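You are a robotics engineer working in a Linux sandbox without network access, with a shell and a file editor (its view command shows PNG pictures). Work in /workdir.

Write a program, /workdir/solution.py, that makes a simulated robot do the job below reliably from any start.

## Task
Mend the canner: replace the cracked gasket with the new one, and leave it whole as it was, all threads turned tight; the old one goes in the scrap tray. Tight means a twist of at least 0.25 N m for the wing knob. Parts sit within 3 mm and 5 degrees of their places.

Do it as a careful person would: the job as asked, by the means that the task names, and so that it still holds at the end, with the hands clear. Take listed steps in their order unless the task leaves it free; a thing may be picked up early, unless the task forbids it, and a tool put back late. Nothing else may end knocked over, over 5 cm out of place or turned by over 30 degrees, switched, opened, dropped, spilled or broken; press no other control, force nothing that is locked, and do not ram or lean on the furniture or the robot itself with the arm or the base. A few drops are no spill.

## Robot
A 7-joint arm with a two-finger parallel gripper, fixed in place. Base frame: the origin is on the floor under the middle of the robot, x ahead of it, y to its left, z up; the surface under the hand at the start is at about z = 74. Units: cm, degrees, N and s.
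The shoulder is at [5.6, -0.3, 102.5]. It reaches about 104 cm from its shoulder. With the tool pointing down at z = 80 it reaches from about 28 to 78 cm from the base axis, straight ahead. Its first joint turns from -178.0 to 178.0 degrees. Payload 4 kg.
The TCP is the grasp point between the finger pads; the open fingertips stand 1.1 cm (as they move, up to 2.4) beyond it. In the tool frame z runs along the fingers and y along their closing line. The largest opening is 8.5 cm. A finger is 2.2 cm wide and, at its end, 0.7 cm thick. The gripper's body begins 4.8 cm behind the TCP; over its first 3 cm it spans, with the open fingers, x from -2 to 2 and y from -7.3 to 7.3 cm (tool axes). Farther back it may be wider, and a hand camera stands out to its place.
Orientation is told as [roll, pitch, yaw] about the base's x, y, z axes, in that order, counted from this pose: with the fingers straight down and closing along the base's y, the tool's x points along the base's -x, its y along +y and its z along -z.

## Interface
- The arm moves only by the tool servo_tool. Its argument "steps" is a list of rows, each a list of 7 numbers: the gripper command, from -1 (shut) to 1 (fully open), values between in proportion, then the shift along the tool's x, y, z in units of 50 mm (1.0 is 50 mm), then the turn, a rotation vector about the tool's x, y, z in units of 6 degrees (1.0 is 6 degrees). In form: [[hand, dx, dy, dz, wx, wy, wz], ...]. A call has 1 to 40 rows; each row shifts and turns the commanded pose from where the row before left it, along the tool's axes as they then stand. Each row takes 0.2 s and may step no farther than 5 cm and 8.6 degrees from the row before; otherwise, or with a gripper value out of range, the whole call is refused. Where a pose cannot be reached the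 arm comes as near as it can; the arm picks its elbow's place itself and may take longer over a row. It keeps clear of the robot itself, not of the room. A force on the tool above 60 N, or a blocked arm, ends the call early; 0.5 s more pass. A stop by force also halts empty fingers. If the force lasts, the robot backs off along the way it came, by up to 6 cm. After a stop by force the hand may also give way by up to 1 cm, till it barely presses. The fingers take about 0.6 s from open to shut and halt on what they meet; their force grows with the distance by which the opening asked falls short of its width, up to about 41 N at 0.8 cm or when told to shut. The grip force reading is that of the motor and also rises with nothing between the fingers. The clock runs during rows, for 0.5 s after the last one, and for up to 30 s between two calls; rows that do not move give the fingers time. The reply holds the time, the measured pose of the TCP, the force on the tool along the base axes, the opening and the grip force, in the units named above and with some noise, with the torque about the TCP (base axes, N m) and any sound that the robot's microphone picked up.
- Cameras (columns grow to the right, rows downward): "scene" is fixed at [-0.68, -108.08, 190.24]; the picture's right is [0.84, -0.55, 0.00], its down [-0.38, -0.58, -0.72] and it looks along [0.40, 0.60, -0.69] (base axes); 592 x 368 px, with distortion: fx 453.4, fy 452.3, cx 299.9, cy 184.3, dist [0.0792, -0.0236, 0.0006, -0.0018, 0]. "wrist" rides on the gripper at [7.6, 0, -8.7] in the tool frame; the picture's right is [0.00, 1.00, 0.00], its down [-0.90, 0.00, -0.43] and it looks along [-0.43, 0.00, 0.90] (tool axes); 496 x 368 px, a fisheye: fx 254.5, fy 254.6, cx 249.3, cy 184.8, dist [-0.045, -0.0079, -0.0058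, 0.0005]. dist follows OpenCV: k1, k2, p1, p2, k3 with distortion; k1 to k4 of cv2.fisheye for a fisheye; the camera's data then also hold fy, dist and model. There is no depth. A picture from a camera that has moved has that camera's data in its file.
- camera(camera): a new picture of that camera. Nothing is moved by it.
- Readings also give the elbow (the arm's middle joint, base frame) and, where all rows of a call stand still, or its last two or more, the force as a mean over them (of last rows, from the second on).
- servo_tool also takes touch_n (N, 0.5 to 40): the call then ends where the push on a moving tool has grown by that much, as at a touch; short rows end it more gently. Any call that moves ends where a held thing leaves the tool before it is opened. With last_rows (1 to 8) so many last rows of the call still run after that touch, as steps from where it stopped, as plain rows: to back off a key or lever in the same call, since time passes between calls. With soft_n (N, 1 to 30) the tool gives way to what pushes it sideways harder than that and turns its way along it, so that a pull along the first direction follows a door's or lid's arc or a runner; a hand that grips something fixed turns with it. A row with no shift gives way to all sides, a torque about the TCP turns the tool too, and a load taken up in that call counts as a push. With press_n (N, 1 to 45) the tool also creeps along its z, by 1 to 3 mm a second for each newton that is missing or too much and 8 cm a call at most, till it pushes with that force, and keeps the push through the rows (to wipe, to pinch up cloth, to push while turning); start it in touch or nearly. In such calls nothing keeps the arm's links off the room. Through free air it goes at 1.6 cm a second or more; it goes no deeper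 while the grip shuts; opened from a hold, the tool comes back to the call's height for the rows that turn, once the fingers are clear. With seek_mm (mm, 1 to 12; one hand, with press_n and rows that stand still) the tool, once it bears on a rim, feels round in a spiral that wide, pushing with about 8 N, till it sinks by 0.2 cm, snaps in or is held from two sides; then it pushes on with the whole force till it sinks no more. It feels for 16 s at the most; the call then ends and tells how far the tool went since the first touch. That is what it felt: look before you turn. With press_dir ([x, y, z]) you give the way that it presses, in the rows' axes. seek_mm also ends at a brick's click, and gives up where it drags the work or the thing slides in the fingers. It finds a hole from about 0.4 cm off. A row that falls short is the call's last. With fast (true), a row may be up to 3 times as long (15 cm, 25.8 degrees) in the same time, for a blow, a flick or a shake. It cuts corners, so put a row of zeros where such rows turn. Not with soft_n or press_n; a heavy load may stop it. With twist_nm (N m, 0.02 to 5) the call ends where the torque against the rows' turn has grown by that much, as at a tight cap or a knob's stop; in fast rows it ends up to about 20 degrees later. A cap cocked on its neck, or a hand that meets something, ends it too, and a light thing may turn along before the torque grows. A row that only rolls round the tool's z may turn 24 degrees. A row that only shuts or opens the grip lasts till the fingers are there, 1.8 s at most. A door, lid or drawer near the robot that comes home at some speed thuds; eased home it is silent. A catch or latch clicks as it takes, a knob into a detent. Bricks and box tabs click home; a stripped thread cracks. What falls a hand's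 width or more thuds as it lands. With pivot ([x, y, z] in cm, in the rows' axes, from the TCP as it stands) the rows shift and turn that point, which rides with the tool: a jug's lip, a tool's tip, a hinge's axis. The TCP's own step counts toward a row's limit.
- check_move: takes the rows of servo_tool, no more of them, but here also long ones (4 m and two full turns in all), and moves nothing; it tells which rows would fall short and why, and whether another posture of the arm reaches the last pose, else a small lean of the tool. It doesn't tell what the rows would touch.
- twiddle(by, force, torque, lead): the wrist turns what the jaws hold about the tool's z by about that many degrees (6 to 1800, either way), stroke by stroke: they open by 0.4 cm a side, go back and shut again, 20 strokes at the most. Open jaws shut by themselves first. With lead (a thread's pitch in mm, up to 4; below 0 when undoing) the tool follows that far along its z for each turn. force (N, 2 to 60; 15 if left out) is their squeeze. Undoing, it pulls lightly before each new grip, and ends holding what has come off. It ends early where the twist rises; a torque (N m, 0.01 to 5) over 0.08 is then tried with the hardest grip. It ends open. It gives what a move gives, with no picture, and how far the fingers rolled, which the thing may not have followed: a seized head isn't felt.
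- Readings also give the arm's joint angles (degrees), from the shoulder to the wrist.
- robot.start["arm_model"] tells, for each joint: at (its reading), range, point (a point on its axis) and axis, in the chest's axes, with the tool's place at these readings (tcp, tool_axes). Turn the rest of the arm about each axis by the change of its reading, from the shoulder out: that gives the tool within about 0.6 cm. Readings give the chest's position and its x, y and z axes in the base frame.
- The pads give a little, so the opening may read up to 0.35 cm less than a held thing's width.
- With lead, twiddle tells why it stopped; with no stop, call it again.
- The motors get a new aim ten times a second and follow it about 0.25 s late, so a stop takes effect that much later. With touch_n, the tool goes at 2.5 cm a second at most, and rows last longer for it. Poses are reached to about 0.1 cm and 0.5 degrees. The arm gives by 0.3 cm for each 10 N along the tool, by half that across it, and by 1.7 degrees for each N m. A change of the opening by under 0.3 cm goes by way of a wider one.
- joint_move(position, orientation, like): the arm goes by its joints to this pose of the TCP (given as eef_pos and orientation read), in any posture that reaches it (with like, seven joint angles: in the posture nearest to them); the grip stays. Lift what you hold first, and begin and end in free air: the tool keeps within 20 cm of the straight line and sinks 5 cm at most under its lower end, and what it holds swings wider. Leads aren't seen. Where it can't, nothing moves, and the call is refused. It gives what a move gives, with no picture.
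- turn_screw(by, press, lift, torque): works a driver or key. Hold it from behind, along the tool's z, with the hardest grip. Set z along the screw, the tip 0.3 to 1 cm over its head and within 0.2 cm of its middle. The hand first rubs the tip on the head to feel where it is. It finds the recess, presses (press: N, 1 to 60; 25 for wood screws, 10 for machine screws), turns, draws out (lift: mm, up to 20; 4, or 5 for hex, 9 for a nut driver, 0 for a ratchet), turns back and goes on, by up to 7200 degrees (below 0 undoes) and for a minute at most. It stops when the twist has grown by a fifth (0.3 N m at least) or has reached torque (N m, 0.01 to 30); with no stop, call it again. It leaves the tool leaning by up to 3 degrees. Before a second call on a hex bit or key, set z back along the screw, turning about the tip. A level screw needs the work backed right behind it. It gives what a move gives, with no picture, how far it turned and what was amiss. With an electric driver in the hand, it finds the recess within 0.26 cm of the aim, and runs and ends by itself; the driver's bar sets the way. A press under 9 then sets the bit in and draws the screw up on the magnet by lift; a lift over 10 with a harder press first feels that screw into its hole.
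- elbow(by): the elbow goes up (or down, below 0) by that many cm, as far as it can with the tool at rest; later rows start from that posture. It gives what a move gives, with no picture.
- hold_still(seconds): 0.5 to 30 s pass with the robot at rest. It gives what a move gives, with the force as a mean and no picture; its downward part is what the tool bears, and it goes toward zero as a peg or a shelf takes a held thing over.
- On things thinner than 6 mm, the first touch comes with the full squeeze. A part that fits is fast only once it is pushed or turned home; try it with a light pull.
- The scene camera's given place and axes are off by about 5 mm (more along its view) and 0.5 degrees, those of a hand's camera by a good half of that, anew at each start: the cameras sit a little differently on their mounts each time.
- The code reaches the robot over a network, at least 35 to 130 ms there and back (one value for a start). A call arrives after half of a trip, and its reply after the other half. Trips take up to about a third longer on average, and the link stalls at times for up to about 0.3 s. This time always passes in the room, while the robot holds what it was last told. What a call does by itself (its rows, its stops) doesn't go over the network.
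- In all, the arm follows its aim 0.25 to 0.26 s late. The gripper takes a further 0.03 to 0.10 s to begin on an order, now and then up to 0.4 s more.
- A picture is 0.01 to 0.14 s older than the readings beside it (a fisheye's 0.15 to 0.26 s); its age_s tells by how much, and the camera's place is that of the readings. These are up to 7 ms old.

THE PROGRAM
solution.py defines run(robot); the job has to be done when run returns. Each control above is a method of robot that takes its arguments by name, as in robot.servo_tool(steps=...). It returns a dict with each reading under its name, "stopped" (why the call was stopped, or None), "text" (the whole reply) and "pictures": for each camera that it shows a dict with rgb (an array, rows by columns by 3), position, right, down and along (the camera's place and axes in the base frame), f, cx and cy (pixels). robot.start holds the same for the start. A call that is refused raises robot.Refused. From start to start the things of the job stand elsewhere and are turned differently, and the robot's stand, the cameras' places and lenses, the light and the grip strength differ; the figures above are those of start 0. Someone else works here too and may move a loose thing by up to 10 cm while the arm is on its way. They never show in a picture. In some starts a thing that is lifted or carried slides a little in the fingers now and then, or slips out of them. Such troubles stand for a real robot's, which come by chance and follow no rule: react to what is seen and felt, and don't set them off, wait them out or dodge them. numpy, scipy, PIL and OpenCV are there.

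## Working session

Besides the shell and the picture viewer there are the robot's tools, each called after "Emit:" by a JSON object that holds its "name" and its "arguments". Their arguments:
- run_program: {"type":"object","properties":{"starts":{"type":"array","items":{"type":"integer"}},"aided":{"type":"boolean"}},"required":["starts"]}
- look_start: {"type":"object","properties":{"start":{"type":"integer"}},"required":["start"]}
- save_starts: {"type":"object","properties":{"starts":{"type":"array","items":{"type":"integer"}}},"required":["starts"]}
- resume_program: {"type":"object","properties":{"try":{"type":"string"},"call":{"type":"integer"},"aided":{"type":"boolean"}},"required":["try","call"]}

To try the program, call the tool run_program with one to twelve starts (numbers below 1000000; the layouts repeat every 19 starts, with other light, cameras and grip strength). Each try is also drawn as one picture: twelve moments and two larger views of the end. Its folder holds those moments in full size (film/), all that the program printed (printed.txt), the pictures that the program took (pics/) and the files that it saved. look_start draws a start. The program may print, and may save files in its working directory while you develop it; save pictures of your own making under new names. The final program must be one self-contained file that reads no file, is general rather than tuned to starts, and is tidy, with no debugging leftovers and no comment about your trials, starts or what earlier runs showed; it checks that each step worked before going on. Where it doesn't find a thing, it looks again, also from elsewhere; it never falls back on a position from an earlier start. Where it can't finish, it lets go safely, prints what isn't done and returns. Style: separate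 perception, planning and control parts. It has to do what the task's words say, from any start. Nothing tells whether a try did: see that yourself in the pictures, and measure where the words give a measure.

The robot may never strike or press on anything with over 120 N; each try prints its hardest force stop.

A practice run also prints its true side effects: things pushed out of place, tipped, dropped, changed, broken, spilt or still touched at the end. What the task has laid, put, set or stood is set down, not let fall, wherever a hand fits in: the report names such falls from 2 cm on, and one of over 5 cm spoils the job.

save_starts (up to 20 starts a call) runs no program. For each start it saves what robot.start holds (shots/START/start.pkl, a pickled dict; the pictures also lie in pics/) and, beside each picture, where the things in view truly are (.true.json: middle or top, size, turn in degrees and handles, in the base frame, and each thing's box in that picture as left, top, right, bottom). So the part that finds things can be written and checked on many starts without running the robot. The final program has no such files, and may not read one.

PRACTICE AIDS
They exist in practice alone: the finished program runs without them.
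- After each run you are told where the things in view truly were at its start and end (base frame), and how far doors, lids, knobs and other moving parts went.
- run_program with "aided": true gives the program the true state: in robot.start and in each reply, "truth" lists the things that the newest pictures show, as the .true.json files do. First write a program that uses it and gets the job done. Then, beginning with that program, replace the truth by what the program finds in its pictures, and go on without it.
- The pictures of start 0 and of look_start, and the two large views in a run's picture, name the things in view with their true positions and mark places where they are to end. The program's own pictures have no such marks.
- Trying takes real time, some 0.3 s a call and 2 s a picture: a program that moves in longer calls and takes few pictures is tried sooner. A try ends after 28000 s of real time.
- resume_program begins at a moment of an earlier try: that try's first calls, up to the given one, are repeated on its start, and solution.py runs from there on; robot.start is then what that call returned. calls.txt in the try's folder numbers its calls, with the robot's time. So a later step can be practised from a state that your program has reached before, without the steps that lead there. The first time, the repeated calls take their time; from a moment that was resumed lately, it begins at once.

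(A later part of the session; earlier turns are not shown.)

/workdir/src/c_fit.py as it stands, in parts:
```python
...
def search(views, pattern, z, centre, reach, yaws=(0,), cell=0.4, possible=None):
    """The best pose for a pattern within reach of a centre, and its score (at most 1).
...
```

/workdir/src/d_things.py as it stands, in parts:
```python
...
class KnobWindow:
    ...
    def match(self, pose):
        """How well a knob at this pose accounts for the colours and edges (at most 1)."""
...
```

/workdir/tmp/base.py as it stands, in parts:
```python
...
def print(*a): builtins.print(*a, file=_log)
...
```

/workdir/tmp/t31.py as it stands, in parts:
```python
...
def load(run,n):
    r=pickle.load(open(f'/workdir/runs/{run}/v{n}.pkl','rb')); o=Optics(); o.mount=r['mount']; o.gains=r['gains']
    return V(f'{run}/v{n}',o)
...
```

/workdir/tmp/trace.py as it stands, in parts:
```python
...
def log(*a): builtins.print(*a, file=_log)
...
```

View /workdir/tmp/a.png

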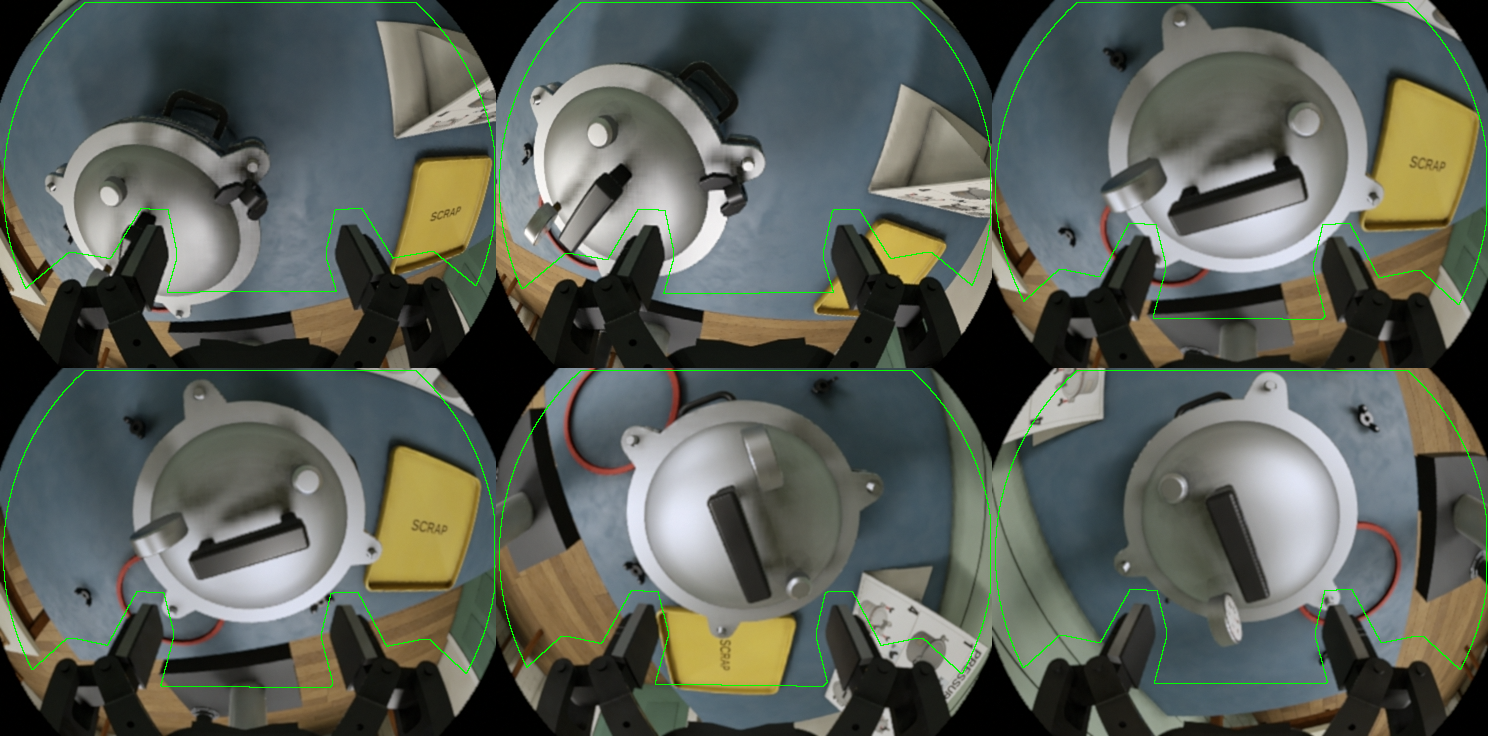

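```bash
cd /workdir && show(){ grep -n "" runs/020_start$1/log.txt | awk -v a="#$2 " -v b=$3 -v c=$4 '{L[NR]=$0} index($0,a)&&!f{f=NR} END{for(i=f-b;i<=f+c;i++)print L[i]}' | sed -e 's/^[0-9]*: *//; s/ j=\[[^]]*\]//; s/ F=\[[^]]*\]\( mF\)/\1/' | grep -v "= search" | cut -c1-215; echo; }; show 44 278 3 3; show 47 252 3 3; show 52 349 3 3;  show 44 325 3 3; show 38 169 2 3; show 48 320 3 9; show 52 261 3 9; show 38 310 7 9
```

```text
> bring [67.,10.,75.,-102.13,0.,0.] hover=2.50
#277 se30 t=698.4 p=[67.19,9.92,84.39] o=[-0.1,0.1,-102.4] mF=[0.29,0.23,-7.23] T=[-0.02,-0.04,0.0] w=2.21 g=32.4 
> look_at_load
#278 v48  
TRUE pot(44.0,38.9,74.0,-102) gask(40.6,12.7,74.0,-180) lid(67.2,9.9,76.6,-102,T1) knob(50.1,-5.1,74.0,158) knob(28.0,55.0,74.0,-67) knob(36.0,-7.0,74.0,158) old(44.1,38.9,87.5,-102)
= fit_outline [v48] Outline [67.08,9.96,77.35,-102.43,0.02,0.1] [0.50 0.50 0.20 1 1 1] -> Fit([67.08,9.91,76.87,-102.26,0.13,0.61] sup=0.99) 
< look_at_load 0.48

> bring [50.,43.,75.,-70.92,0.,0.] hover=2.50
#251 se34 t=646.5 p=[49.89,43.07,84.66] o=[0.0,0.1,109.2] mF=[-0.11,-0.05,-7.2] T=[0.01,0.06,0.02] w=2.19 g=24.4 
> look_at_load
#252 v40  
TRUE pot(56.2,-8.8,74.0,-71) gask(42.4,13.5,74.0,-117) lid(50.0,43.0,77.0,-71) knob(69.8,8.9,74.0,23) knob(61.8,14.9,74.0,-22) knob(38.0,-23.0,74.0,-113) old(56.2,-8.8,87.5,-71)
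= fit_outline [v40] Outline [49.98,43.05,77.64,-70.82,-0.13,0.06] [0.50 0.50 0.20 1 1 1] -> Fit([49.95,42.99,77.1,-70.83,-0.13,0.43] sup=1.00) 
< look_at_load 0.55

> bring [58.15,-10.72,91.1,-54.07,0.,0.]
#348 se29 t=847.3 p=[58.13,-10.82,99.14] o=[0.0,0.2,125.8] mF=[0.4,0.2,-7.11] T=[0.02,-0.03,-0.02] w=2.21 g=29.6 
> look_at_load
#349 v64  
TRUE pot(58.1,-10.9,74.0,-54) gask(58.1,-10.8,87.5,-121) lid(58.2,-10.9,91.5,-54) knob(34.0,-13.2,74.0,-112) knob(38.0,-21.1,74.0,-112) knob(36.1,27.0,74.0,-23) old(45.1,-41.1,74.4,-65) tray(44.9,-41.3,74.0,-86) lea
= fit_outline [v64] Outline [58.18,-10.81,92.07,-54.34,0.,-0.] [0.50 0.50 0.20 1 1 1] -> Fit([58.24,-10.87,91.53,-54.1,-0.12,0.16] sup=0.95) 
< look_at_load 0.55

> bring [44.,38.94,88.5,20.,0.,0.] hover=2.50
#324 se27 t=806.5 p=[49.06,29.48,94.05] o=[-0.4,0.9,-149.8] mF=[-0.12,0.32,-1.23] T=[-0.08,-0.06,0.0] w=0.91 g=33.0 
> look_at_load
#325 v60  
TRUE pot(44.0,38.9,74.0,-102) gask(43.4,38.6,91.2,-158) lid(67.1,10.0,74.0,-102) knob(50.1,-5.1,74.0,158) knob(28.0,55.0,74.0,-67) knob(36.0,-7.0,74.0,158) old(41.5,-34.6,74.4,172)
= fit_outline [v60] Outline [43.68,38.82,91.32,20.2,0.25,-0.43] [0.50 0.50 0 0 0 0] -> Fit([43.3,38.71,91.32,20.2,0.25,-0.43] sup=0.63) 
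= fit_outline [v60] Outline [43.68,38.82,91.32,20.2,0.25,-0.43] [0.50 0.50 0.20 0 2 2] -> Fit([43.28,38.73,91.31,20.2,0.99,0.46] sup=0.81) 

#168 se25 t=447.1 p=[28.01,47.21,80.32] o=[0.0,0.0,-89.8] mF=[0.06,0.28,-0.69] T=[0.05,-0.01,0.0] w=2.19 g=43.7 
> look_at_load
#169 v27  
TRUE pot(46.0,29.0,74.0,-66) gask(41.5,3.2,74.0,-163) lid(45.9,29.1,88.7,-66) knob(66.1,25.0,74.0,-22) knob(28.0,47.2,77.8,-112,T1) knob(44.7,15.6,89.6,-66) old(46.0,28.9,87.5,-66)
= fit_knob v27 -> [[28.02,46.79,77.57,243.2,-0.,0.] 0.66] 
< look_at_load 0.41

#319 se1 t=756.5 p=[66.09,14.92,81.06] o=[0.0,-0.1,130.4] mF=[-0.02,0.06,0.26] T=[0.22,-0.33,0.04] w=2.21 g=38.3 
< take True
> lift 2.00
#320 se5 t=758.2 p=[66.09,14.81,83.36] o=[-0.1,0.0,130.4] F=[-0.6,-0.6,2.9] T=[-0.01,0.03,0.04] w=0.02 g=27.8 
! lift: Dropped 
> lose_load
> let_go 4.50
#321 se7 t=761.2 p=[66.11,14.86,87.58] o=[0.1,-0.1,130.4] F=[-0.6,0.0,0.1] T=[-0.02,0.0,0.0] w=4.52 g=0.0 
> locate pot [-90 90]
#322 se18 t=765.4 p=[53.9,-10.86,102.71] o=[0.5,-0.1,77.4] mF=[-0.35,0.23,-0.16] T=[0.04,0.0,0.01] w=8.56 g=0.1 
#323 v58  
TRUE pot(53.9,-10.9,74.0,-80) gask(53.9,-10.7,87.5,146) lid(66.4,14.9,74.0,-50) knob(44.0,13.0,74.0,89) knob(36.0,7.0,74.0,94) knob(32.1,-19.2,74.0,-112) old(40.7,-41.0,74.4,-82) tray(40.6,-41.0,74.0,-97)
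#324 se12 t=768.7 p=[53.96,-10.87,102.72] o=[0.0,0.1,-102.7] mF=[-0.48,-0.08,0.25] T=[0.03,-0.02,0.03] w=8.56 g=0.1 

#260 se1 t=656.7 p=[58.04,-10.84,95.74] o=[0.1,-0.1,125.8] mF=[-1.39,-0.92,-0.04] T=[0.07,-0.02,0.02] w=2.19 g=30.1 
< take True
> lift 3.00
#261 se6 t=658.5 p=[58.02,-10.78,98.78] o=[0.1,0.0,125.8] F=[1.0,-0.1,-0.3] T=[-0.01,0.04,-0.01] w=0.01 g=24.3 
! lift: Dropped 
> lose_load
> let_go 4.50
#262 se7 t=660.9 p=[58.11,-10.84,103.19] o=[0.1,0.0,125.8] F=[0.1,0.4,-0.6] T=[-0.01,-0.01,0.03] w=4.56 g=0.1 
> locate lid
#263 se13 t=664.1 p=[58.14,-10.88,101.0] o=[0.0,0.0,168.3] mF=[-0.24,0.03,-0.06] T=[0.01,0.01,0.0] w=8.55 g=0.0 
#264 v44  
TRUE pot(58.1,-10.9,74.0,-54) gask(41.1,8.4,74.0,-91) lid(58.2,-10.8,88.7,-54) knob(34.0,-13.2,74.0,-112) knob(38.0,-21.1,74.0,-112) knob(36.1,27.0,74.0,-23) tray(44.9,-41.3,74.0,-86) leaf(80.9,-42.9,74.0,-97)

> move_gasket new gasket [45.91,28.9,87.5,-65.77,0.,0.]
= plan_gasket_move new gasket [45.91,28.9,87.5,-65.77,0.,0.] -> [[39.55,-7.45,76.7,170.,0.,0.] [45.91,28.9,87.5,50.,0.,0.]] 
> take new gasket [39.55,-7.45,76.7,170.,0.,0.]
> close_in [39.55,-7.45,76.7,170.,0.,0.] 3.00
#308 se15 t=780.1 p=[39.69,-7.53,81.19] o=[0.1,0.0,169.9] mF=[-0.09,0.02,-0.33] T=[-0.01,-0.02,-0.01] w=3.06 g=0.0 
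#309 se9 touch_n=6 t=782.6 p=[39.58,-7.48,77.54] o=[0.0,0.0,169.9] F=[-0.4,0.1,-0.3] T=[0.03,0.01,0.01] w=3.06 g=0.5 STOP<stopped in row 9: the force on the tool changed by as much as was asked; th> NEW {'stopped in
TRUE pot(46.0,28.9,74.0,-66) gask(34.9,5.0,74.0,-164) lid(68.2,4.1,74.0,-66) knob(66.1,25.0,74.0,-22) knob(28.0,47.3,74.0,-112) knob(54.0,-11.2,74.0,-112) old(42.6,-47.9,74.4,-117) tray(42.6,-47.9,74.0,-90)
#310 se5 t=784.2 p=[39.47,-7.49,81.29] o=[0.1,0.0,169.9] mF=[-0.18,-0.01,0.34] T=[-0.03,0.01,0.02] w=3.06 g=0.0 
< close_in False
< take False
> locate pot [-90 90]
#311 se21 t=789.1 p=[46.01,28.74,103.11] o=[-0.2,0.1,125.8] mF=[-0.08,-0.07,-0.32] T=[-0.03,0.01,-0.01] w=8.52 g=0.2 
#312 v52  
TRUE pot(46.0,28.9,74.0,-66) gask(34.9,5.0,74.0,-164) lid(68.2,4.1,74.0,-66) knob(66.1,25.0,74.0,-22) knob(28.0,47.3,74.0,-112) knob(54.0,-11.2,74.0,-112) old(42.6,-47.9,74.4,-117)
#313 se12 t=793.0 p=[45.8,28.84,102.86] o=[0.3,0.1,-54.1] mF=[-0.15,-0.39,0.38] T=[0.01,-0.04,0.02] w=8.52 g=0.1 
#314 v53  
TRUE pot(46.0,28.9,74.0,-66) gask(34.9,5.0,74.0,-164) lid(68.2,4.1,74.0,-66) knob(66.1,25.0,74.0,-22) knob(28.0,47.3,74.0,-112) knob(54.0,-11.2,74.0,-112) old(42.6,-47.9,74.4,-117)
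```

```bash
cd /workdir && cat > tmp/t44.py <<'EOF'
import re,sys,glob,numpy as np
for d in sorted(glob.glob(f'/workdir/runs/{sys.argv[1]}_*')):
    L=[l.strip() for l in open(d+'/log.txt')]; out=[]; sd=[]
    for i,s in enumerate(L):
        if s.startswith('> look_at_load'):
            p=np.array(re.search(r'p=\[([^]]*)\]',L[i-1])[1].split(','),float); w=float(re.search(r' w=(\S+)',L[i-1])[1])
            if not L[i+2].startswith('TRUE'): continue
            best=None
            for n,a in re.findall(r'(\w+)\(([^)]*)\)',L[i+2]):
                a=a.split(','); c=np.array(a[:3],float); g=np.linalg.norm(c[:2]-p[:2])
                if (n=='knob' and g<1.5 and w>1.5 and p[2]-c[2]<4) or (n in('gask','old') and abs(g-10.8)<1.2 and w<1.5 and p[2]-c[2]<4.5) or (n=='lid' and g<1.5 and 6<p[2]-c[2]<9.5):
                    best=f"{n[0]}{p[2]-c[2]:.1f}{a[4] if len(a)>4 else ''}"
            out.append(best)
        m=re.match(r'< set_down (\S+)',s)
        if m: sd.append(m[1])
    print(d[-2:],*out,'|',*sd)
EOF
python3 tmp/t44.py 020; python3 - <<'EOF'
import pickle
s=pickle.load(open('/workdir/shots/0/start.pkl','rb'))
for j in s['arm_model']['joints'] if 'joints' in s['arm_model'] else s['arm_model']: print(j)
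print({k:v for k,v in s['arm_model'].items() if k!='joints'})
EOF
ls runs/020_start41/film; python3 - <<'EOF'
import cv2,glob,numpy as np
fs=sorted(glob.glob('/workdir/runs/020_start41/film/*')); 
im=[cv2.imread(f) for f in fs]; print([i.shape for i in im][:3])
cv2.imwrite('/workdir/tmp/a.png',np.vstack([np.hstack([im[i],im[j]]) for i,j in ((1,3),(6,8))]))
EOF
```

```text
38 k3.1T1 k2.5T1 k2.8 l7.0 o3.0 g2.9 l7.1 k2.7 k2.8 k2.7 | 0.30 -0.28 0.03 0.04 0.00 0.07 0.02 -0.14 -0.15 -0.09
41 k2.9 k2.8 | 0.10 0.08
43 k2.9 k2.8 k2.8 l7.0 o2.8 g2.8 l7.2 k2.8 k2.8 k2.7 | 0.21 0.01 0.00 0.01 -0.08 0.10 0.06 -0.11 -0.00 -0.08
44 k2.8T1 k2.9T1 k2.8 l7.8T1 o3.5T2 g2.8 g3.0 l7.5T1 k2.7 k2.8 k2.7 | 0.04 0.11 0.05 0.08 0.22 0.16 0.06 0.06 -0.11 -0.13 -0.14
45 k2.8 k2.9 k2.8 l7.1 o3.0T2 g2.9 l7.1 k2.8 k2.8 k2.7 | 0.05 0.15 0.06 0.02 0.02 0.07 0.09 0.06 0.14 -0.11
46 k2.8 k2.9T1 k2.8 l7.1 o3.2T1 g2.9T1 l7.1 k2.7 k2.8 k2.9 | 0.06 0.11 0.12 0.03 0.03 0.12 0.06 -0.11 -0.02 -0.02
47 k3.0 k3.0 k3.0 l7.7 o2.9 g2.6 l7.1 k2.7 k2.8 k2.8 | 0.22 0.26 0.16 0.04 0.07 0.23 0.07 -0.06 -0.07 0.21
48 k2.8 k2.8 k2.8 l7.1 o3.3T1 g2.8 l7.1 k2.8 k2.7 k2.7T1 | 0.05 0.08 0.06 0.01 0.10 0.17 0.01 0.06 -0.13 0.02
49 k2.7 k2.7T2 k2.9 l7.1 o3.0 g2.9 l7.1 k2.6T1 k2.8 k2.7 | -0.11 -0.10 0.09 -0.00 0.05 0.07 -0.02 -0.09 -0.10 -0.15
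50 k2.8 k3.0 k2.8 | 0.04 0.25 0.02
51 k2.8 k2.8 k2.8 l7.1 o3.1T1 g2.7 l7.2 k2.7 k2.7 k2.7 | 0.07 0.02 0.03 0.04 -0.02 0.17 0.05 -0.10 -0.04 0.00
52 k2.7 k2.8 k2.9 l7.2 o3.0T1 g2.7 l7.6 k2.7T1 k2.8T1 k2.8 | -0.01 0.04 0.12 -0.03 0.01 0.21 0.01 -0.08 0.04 -0.10
at
range
point
axis
slides
tcp
tool_axes
{'at': [-56.79, 3.59, 1.53, 87.73, -0.1, 88.69, -121.69], 'range': [[-175.0, 175.0], [-126.0, 126.0], [-175.0, 175.0], [2.0, 145.0], [-175.0, 175.0], [-117.0, 117.0], [-175.0, 175.0]], 'point': [[6.0, 0.0, -12.84], [5.55, -0.29, 0.0], [5.74, -1.75, 21.0], [7.0, -2.52, 41.99], [18.49, -19.91, 41.51], [24.07, -28.92, 41.27], [24.08, -28.9, 24.52]], 'axis': [[0.0, 0.0, 1.0], [0.8367, 0.5477, 0.0], [-0.0343, 0.0525, -0.998], [0.851, 0.5252, -0.0017], [-0.5251, 0.8508, 0.0231], [0.851, 0.5252, 0.0001], [0.0, -0.0002, 1.0]], 'slides': [False, False, False, False, False, False, False], 'tcp': [24.08, -28.9, 10.32], 'tool_axes': [[-1.0, 0.0002, 0.0], [0.0002, 1.0, 0.0002], [0.0, 0.0002, -1.0]]}
00_0s.png
01_31s.png
02_57s.png
03_99s.png
04_135s.png
05_177s.png
06_225s.png
07_291s.png
08_364s.png
09_483s.png
10_601s.png
11_715s.png
[(400, 640, 3), (400, 640, 3), (400, 640, 3)]
```

View /workdir/tmp/a.png

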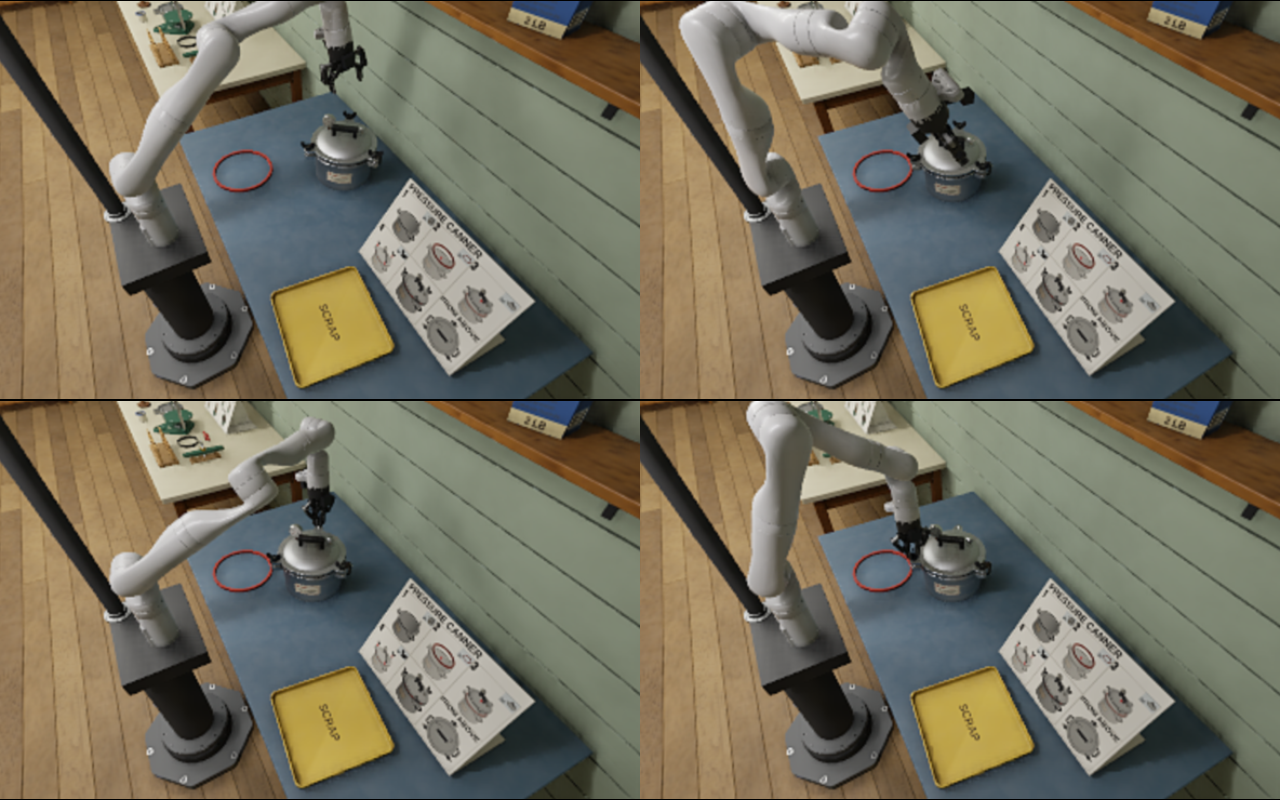

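```bash
cd /workdir && wc -l src/*.py && cat build.sh && cat src/a_common.py src/b_view.py src/c_fit.py
```

```text
  151 src/a_common.py
  125 src/b_view.py
  125 src/c_fit.py
  282 src/d_things.py
  296 src/e_plan.py
  161 src/f_arm.py
  239 src/g_bench.py
  100 src/h_knobs.py
  249 src/i_job.py
 1728 total
#!/bin/bash
# build.sh [dev [extra file]]
cd /workdir
cat src/[a-z]_*.py > solution.py
if [ "$1" = dev ]; then cat tmp/trace.py >> solution.py; [ -n "$2" ] && cat "$2" >> solution.py; fi
python3 -c "import ast,sys; ast.parse(open('solution.py').read())" && wc -l solution.py
"""Replaces the cracked gasket of a pressure canner.

The canner is drawn within reach by its handle, the three wing knobs are run off,
the lid is set aside and the gaskets are exchanged. Then it is all put together
again, tightened by feel, and the canner is slid back to where it stood.

Lengths are in cm and angles in degrees. A pose is [x, y, z, yaw, lean_x, lean_y]
in the base frame: a turn about z, followed by a lean given as a rotation vector.
"""
import copy
import itertools
from collections import namedtuple
from contextlib import contextmanager, suppress
from functools import partial

import cv2
import numpy as np
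from scipy.spatial.transform import Rotation

# =============================================================================
# Dimensions and geometry
# =============================================================================

TABLE = 74.0

RIM_HEIGHT = 13.5           # the pot's rim above the table
POT_RADIUS = 11.8
STUD_CIRCLE = 13.4
STUD_ANGLES = (90, 210, 330)  # counted from the lid's handle
STUD_HEIGHT = 3.1           # above the rim

RING_INNER, RING_OUTER, RING_HEIGHT = 10.3, 11.3, 1.2
RING_RADIUS = (RING_INNER + RING_OUTER) / 2

FLANGE_RADIUS, FLANGE_HEIGHT = 11.8, 0.9
HANDLE_HEIGHT = 8.5

HUB_RADIUS, HUB_HEIGHT, BORE_RADIUS = 1.2, 1.2, 0.48
WING_REACH, KNOB_HEIGHT = 2.5, 2.8
PITCH = 0.15

TRAY_HALF, TRAY_FLOOR, TRAY_HEIGHT = 13.5, 0.4, 2.2

RIM = TABLE + RIM_HEIGHT
LID_SEAT = RIM + RING_HEIGHT
KNOB_SEAT = LID_SEAT + FLANGE_HEIGHT
STUD_TOP = RIM + STUD_HEIGHT

# Height of the TCP over a thing's foot when the thing is taken.
LID_GRIP, RING_GRIP, KNOB_GRIP = 7.05, 2.7, 2.75

UP = np.array([0.0, 0.0, 1.0])
TOOL_DOWN = np.diag([-1.0, 1.0, -1.0])


class Trouble(Exception):
    """A step of the job can't be brought to its end."""


class FellShort(Trouble):
    """The arm hasn't reached a pose."""


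class Dropped(Exception):
    """What was held has left the fingers."""


def attempts(count, failure):
    """Counts the tries at something, and gives up after the last."""
    yield from range(count)
    raise Trouble(failure)


def wrap(angle, period=360):
    return (angle + period / 2) % period - period / 2


def heading(angle):
    """Level unit vectors at the given angles."""
    a = np.radians(angle)
    return np.stack([np.cos(a), np.sin(a), np.zeros_like(a)], -1)


def bearing(vector):
    return np.degrees(np.arctan2(vector[..., 1], vector[..., 0]))


def gap(a, b):
    """Level distance between points or poses."""
    return np.linalg.norm(np.asarray(a)[..., :2] - np.asarray(b)[..., :2], axis=-1)


def pose_at(place, z, yaw=0.0):
    return np.array([place[0], place[1], z, yaw, 0.0, 0.0])


def raised(pose, dz):
    return pose + np.array([0, 0, dz, 0, 0, 0])


def turned(pose, angle):
    return pose + np.array([0, 0, 0, angle, 0, 0])


def unwound(pose, yaw):
    """The same pose, with whole turns added that bring it nearest to a yaw."""
    return turned(pose, 360 * np.round((yaw - pose[3]) / 360))


def rotation(vector):
    return cv2.Rodrigues(np.radians(np.asarray(vector, float)))[0]


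def axes_of(pose):
    return rotation([pose[4], pose[5], 0]) @ rotation([0, 0, pose[3]])


def pose_of(position, axes, yaw_near):
    yaw = np.degrees(np.arctan2(axes[1, 0] - axes[0, 1], axes[0, 0] + axes[1, 1]))
    lean = Rotation.from_matrix(axes @ rotation([0, 0, -yaw])).as_rotvec(degrees=True)
    return np.array([*position, yaw_near + wrap(yaw - yaw_near), lean[0], lean[1]])


def placed(pose, points):
    """Points of a thing's own frame, in the base frame."""
    return np.asarray(points, float) @ axes_of(pose).T + pose[:3]


def carried(thing, hand_before, hand_after):
    """The pose of a thing that has moved along with the hand."""
    turn = axes_of(hand_after) @ axes_of(hand_before).T
    position = hand_after[:3] + turn @ (thing[:3] - hand_before[:3])
    return pose_of(position, turn @ axes_of(thing), thing[3] + hand_after[3] - hand_before[3])


def studs_of(canner):
    return [canner[:3] + STUD_CIRCLE * heading(canner[3] + a) for a in STUD_ANGLES]


def box(xs, ys, zs):
    return np.array(list(itertools.product(xs, ys, zs)), float)


def circle(radius, z, count):
    return radius * heading(np.arange(count) * 360 / count) + z * UP


def fingertip_depth(opening):
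    """How far the fingertips stand beyond the TCP."""
    return 2.37 - 1.27 * (opening / 8.5) ** 2


# =============================================================================
# Perception: pictures
# =============================================================================

def ramp(value, low, high):
    return np.clip((value - low) / (high - low), 0, 1).astype(np.float32)


def finger_shapes(opening):
    """Convex pieces, in the tool frame, that enclose the gripper."""
    half, tip = opening / 2, fingertip_depth(opening)
    shapes = [box((-3, 3), (-4, 4), (-9, -5.5))]
    for side in (-1, 1):
        pad = box((-1.3, 1.3), (half - 0.1, half + 1.0), (tip + 0.2, tip - 4))
        joint = box((-1.6, 1.6), (half - 0.1, half + 2.9), (tip - 3.9, tip - 5.5))
        root = box((-2.1, 2.1), (0.6, half / 2 + 5.8), (-6.5,))
        shapes += [np.vstack(parts) * [1, side, 1] for parts in ((pad, joint[joint[:, 1] < half]), (joint, root))]
    return shapes


class Optics:
    """What is learnt about the hand camera in the course of a run."""

    def __init__(self):
        self.mount = np.zeros(6)                # shift and turn from the nominal place
        self.gains = np.ones(3, np.float32)     # white balance

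    def balance(self, views):
        """Sets the white balance so that the table top, the commonest colour, has a standard hue."""
        spots = box(np.arange(30, 60), np.arange(-30, 30), (TABLE,))
        colours = np.vstack([v.sample(v.raw, spots)[v.shows(spots)] for v in views]) + 6
        hue = np.log(colours[:, [0, 2]] / colours[:, [1]])
        typical = np.median(hue, axis=0)
        typical = np.median(hue[np.abs(hue - typical).max(axis=1) < 0.12], axis=0)
        red, blue = np.exp(np.array([-0.15, 0.10]) - typical)
        self.gains = np.array([red, 1, blue], np.float32)


class View:
    """One picture of the hand camera, with the means to relate it to the base frame."""

    def __init__(self, picture, optics, hand, opening):
        self.optics, self.hand, self.opening = optics, hand, opening
        self.raw = np.asarray(picture["rgb"], np.float32)
        self.nominal_place = np.array(picture["position"], float)
        axes = np.array([picture["right"], picture["down"], picture["along"]], float)
        self.nominal_axes = Rotation.from_matrix(axes).as_matrix()
        self.focal = np.array([picture["f"], picture.get("fy", picture["f"])])
        self.centre = np.array([picture["cx"], picture["cy"]])
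        self.distortion = np.array(picture["dist"], float)[:4]
        self.clear = self._clear_pixels()
        self._maps = {}

    @property
    def place(self):
        return self.nominal_place + self.optics.mount[:3] @ self.nominal_axes

    def project(self, points, mount=None):
        mount = self.optics.mount if mount is None else mount
        q = ((points - self.nominal_place) @ self.nominal_axes.T - mount[:3]) @ rotation(mount[3:])
        off_axis = np.hypot(q[..., 0], q[..., 1]) + 1e-9
        angle = np.minimum(np.arctan2(off_axis, q[..., 2]), 1.4)
        bent = angle * np.polyval([*self.distortion[::-1], 1], angle ** 2)
        return q[..., :2] * (bent / off_axis)[..., None] * self.focal + self.centre

    def silhouette(self, shapes, corner=(0, 0), size=None, zoom=1):
        """Mask of convex shapes, given in the base frame, within a window of the picture."""
        mask = np.zeros(size or self.raw.shape[:2], np.uint8)
        for shape in shapes:
            pixels = np.round((self.project(shape) - corner) * zoom * 16).astype(np.int32)
            cv2.fillConvexPoly(mask, cv2.convexHull(pixels), 1, shift=4)
        return mask

    def _clear_pixels(self):
        """The pixels that show the room rather than the gripper or the lens's dark corners."""
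        rows, columns = np.indices(self.raw.shape[:2])
        lit = np.hypot(columns - self.centre[0], rows - self.centre[1]) < 0.97 * self.focal[0]
        lit[:2] = lit[-2:] = lit[:, :2] = lit[:, -2:] = False
        fingers = self.silhouette([placed(self.hand, s @ TOOL_DOWN) for s in finger_shapes(self.opening)])
        return (lit & (cv2.dilate(fingers, np.ones((7, 7), np.uint8)) == 0)).astype(np.float32)

    @staticmethod
    def read(image, pixels):
        grid = pixels.astype(np.float32).reshape(-1, pixels.shape[-2], 2)
        values = cv2.remap(image, grid, None, cv2.INTER_LINEAR)
        return values.reshape(pixels.shape[:-1] + image.shape[2:])

    def sample(self, image, points):
        return self.read(image, self.project(points))

    def shows(self, points):
        return self.sample(self.clear, points) > 0.99

    def map(self, name):
        """The balanced colours, or how well each pixel fits a class of colour (0 to 1)."""
        if not self._maps:
            rgb = self.raw * self.optics.gains
            soft = cv2.GaussianBlur(rgb, (0, 0), 0.8)
            r, g, b = np.log(soft + 6).transpose(2, 0, 1)
            light = soft.mean(axis=2)
            usual = np.clip(np.median(light[self.clear > 0]), 70, 130)
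            dark = ramp(light / usual, 0.62, 0.38)
            red = ramp(r - g, 0.12, 0.45) * ramp(g - b, 0.42, 0.27)
            yellow = ramp(g - b, 0.35, 0.65) * ramp(r - g, 0.36, 0.26)
            blue = ramp(b - r, 0.06, 0.16) * ramp(light / usual, 0.2, 0.3)
            grey = (1 - blue) * ramp(r - b, 0.45, 0.25)
            knob = np.maximum(grey * ramp(light / usual, 1.0, 0.75), ramp(light / usual, 0.42, 0.3))
            self._maps = dict(rgb=rgb, dark=dark, red=red, yellow=yellow, blue=blue, grey=grey,
                              metal=grey * (1 - dark), knob=knob)
        return self._maps[name]


def grid_of(x_range, y_range, cell):
    """The points of a level raster, indexed [x, y]."""
    return np.stack(np.meshgrid(np.arange(*x_range, cell), np.arange(*y_range, cell), 0.0, indexing="ij"), -1)[:, :, 0]


def top_view(views, name, grid, z):
    """A colour class as it lies in a level plane, from -1 to 1, and 0 where no view shows it."""
    points = grid + z * UP
    seen = np.array([v.sample(v.clear, points) for v in views])
    values = np.array([v.sample(v.map(name), points) for v in views])
    return ((2 * values - 1) * seen).sum(axis=0) / np.maximum(seen.sum(axis=0), 1)


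# =============================================================================
# Perception: finding things by their pattern and fitting their outlines
# =============================================================================

# Points of a thing, all at one height, where a colour class is expected (or isn't, if weight < 0).
Patch = namedtuple("Patch", "name points weight")
# Points of a thing's upper edge, their outward normals, and the height of the wall below them.
Outline = namedtuple("Outline", "points normals wall")
Fit = namedtuple("Fit", "pose support spread")


def search(views, pattern, z, centre, reach, yaws=(0,), cell=0.4, possible=None):
    """The best pose for a pattern within reach of a centre, and its score (at most 1).

    possible, if given, tells for an array of places whether the thing can be there.
    """
    half = int(max(gap(p.points, (0, 0)).max() for p in pattern) / cell) + 2
    span = reach + half * cell
    grid = grid_of((centre[0] - span, centre[0] + span), (centre[1] - span, centre[1] + span), cell)
    layers = [top_view(views, p.name, grid, z + p.points[0, 2]) for p in pattern]
    places = grid[half:-half, half:-half]
    allowed = (gap(places, centre) <= reach) & (True if possible is None else possible(places))
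    best = (-2.0, None)
    for yaw in yaws:
        score = 0
        for patch, layer in zip(pattern, layers):
            cells = np.round(placed(pose_at((0, 0), 0, yaw), patch.points)[:, :2] / cell).astype(int) + half
            kernel = np.zeros((2 * half + 1, 2 * half + 1), np.float32)
            np.add.at(kernel, tuple(cells.T), patch.weight / len(cells))
            score = score + cv2.matchTemplate(layer, kernel, cv2.TM_CCORR)
        score = np.where(allowed, score / sum(abs(p.weight) for p in pattern), -1)
        peak = np.unravel_index(score.argmax(), score.shape)
        if score[peak] > best[0]:
            best = (score[peak], pose_at(places[peak], z, yaw))
    return best[1], best[0]


def steps_along(profiles, width=3):
    """Means just before and just after each sample of the profiles."""
    total = np.cumsum(profiles, axis=1)
    means = (total[:, width:] - total[:, :-width]) / width
    return means[:, :-width], means[:, width:]


def metal_edge(view, pixels):
    """Strength of a step from bare metal to anything else."""
    inner, outer = steps_along(view.read(view.map("rgb"), pixels))
    light = inner.mean(axis=-1)
    change = outer - inner
    step = np.hypot(change.mean(axis=-1), 1.5 * (change[..., 2] - change[..., 0]))
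    neutral = ramp(np.abs(np.log((inner[..., 2] + 6) / (inner[..., 0] + 6))), 0.24, 0.14)
    before, after = steps_along(view.read(view.map("metal"), pixels), 3)
    return step / (light + 40) * neutral * ramp(light, 35, 60) * (0.25 + ramp(before - after, 0, 0.3))


def class_edge(name):
    """Strength of a step in colour that leads out of a colour class."""
    def strength(view, pixels):
        inner, outer = steps_along(view.read(view.map("rgb"), pixels))
        step = np.linalg.norm(outer - inner, axis=-1) / (np.maximum(inner, outer).mean(axis=-1) + 40)
        before, after = steps_along(view.read(cv2.GaussianBlur(view.map(name), (0, 0), 2.0), pixels))
        return step * ramp(before - after, 0, 0.08)
    return strength


def match_edges(view, outline, pose, reach, edge):
    """Looks across the outline for edges. Returns model points, found pixels and directions."""
    world = placed(pose, outline.points)
    normals = outline.normals @ axes_of(pose).T
    sight = view.place - world
    wall_shows = (sight * normals).sum(axis=1) > 0.03 * sight[:, 2]
    points = outline.points - np.outer(wall_shows, UP) * (outline.wall or 0)
    world = placed(pose, points)
    pixels = view.project(world)
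    along = view.project(world + 0.05 * np.cross(normals, UP)) - pixels
    across = np.stack([along[:, 1], -along[:, 0]], -1) / np.linalg.norm(along, axis=1)[:, None]
    scale = ((view.project(world + 0.05 * normals) - pixels) * across).sum(axis=1) / 0.05
    across *= np.sign(scale)[:, None]
    limit = np.clip(np.abs(scale) * reach, 1.5, 20)
    offsets = np.arange(-np.ceil(limit.max()) - 2, np.ceil(limit.max()) + 2.1, 0.5)
    lines = pixels[:, None] + offsets[:, None] * across[:, None]
    sideways = across[:, None, ::-1] * [1, -1]
    strength = np.mean([edge(view, lines + s * sideways) for s in (-1, 0, 1)], axis=0)
    shifts = offsets[3:-3] + 0.25
    usable = (view.read(view.clear, lines)[:, 3:-3] > 0.99) & (np.abs(shifts) <= limit[:, None])
    strength = np.where(usable, strength * np.exp(-0.3 * (shifts / limit[:, None]) ** 2), 0)
    peak = np.clip(strength.argmax(axis=1), 1, len(shifts) - 2)
    left, top, right = (strength[np.arange(len(peak)), peak + k] for k in (-1, 0, 1))
    shift = shifts[peak] + np.clip(0.25 * (right - left) / np.maximum(2 * top - left - right, 1e-6), -0.5, 0.5)
    sought = view.shows(world) & (~wall_shows | (outline.wall is not None))
    found = sought & (top > 0.04) & (left > 0) & (right > 0)
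    return points[found], (pixels + shift[:, None] * across)[found], across[found], sought.sum()


def fit_outline(views, outline, edge, guess, doubt, reaches=(0.9, 0.5, 0.25), mount_doubt=np.zeros(6)):
    """Fits a pose to the edges in the views. doubt is how far each figure of the guess may be off.

    With mount_doubt the camera's mount is fitted as well, and updated.
    """
    optics = views[0].optics
    prior = np.concatenate([guess, optics.mount])
    scale = np.concatenate([doubt, mount_doubt])
    free = np.flatnonzero(scale)
    state = prior.copy()
    for reach in reaches:
        matches = [match_edges(v, outline, state[:6], reach, edge) for v in views]

        def errors(x):
            return np.concatenate([((v.project(placed(x[:6], points), x[6:]) - pixels) * across).sum(axis=1)
                                   for v, (points, pixels, across, _) in zip(views, matches)])

        for tolerance in np.array([10, 5, 3, 3, 3]) * max(reach, 0.2):
            error = errors(state)
            slopes = np.stack([(errors(state + 1e-3 * np.eye(12)[i]) - error) / 1e-3 for i in free], -1)
            weight = 1 / (1 + (error / tolerance) ** 2) ** 2
            normal = slopes.T @ (slopes * weight[:, None]) + np.diag(scale[free] ** -2.0)
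            pull = slopes.T @ (weight * error) + (state - prior)[free] / scale[free] ** 2
            state[free] -= np.linalg.solve(normal, pull)
        optics.mount = state[6:].copy()
    spread = np.zeros(12)
    spread[free] = np.sqrt(np.diag(np.linalg.inv(normal)))
    support = (np.abs(errors(state)) < 1.2).sum() / max(sum(m[3] for m in matches), 30)
    return Fit(state[:6], support, spread[:6])
```

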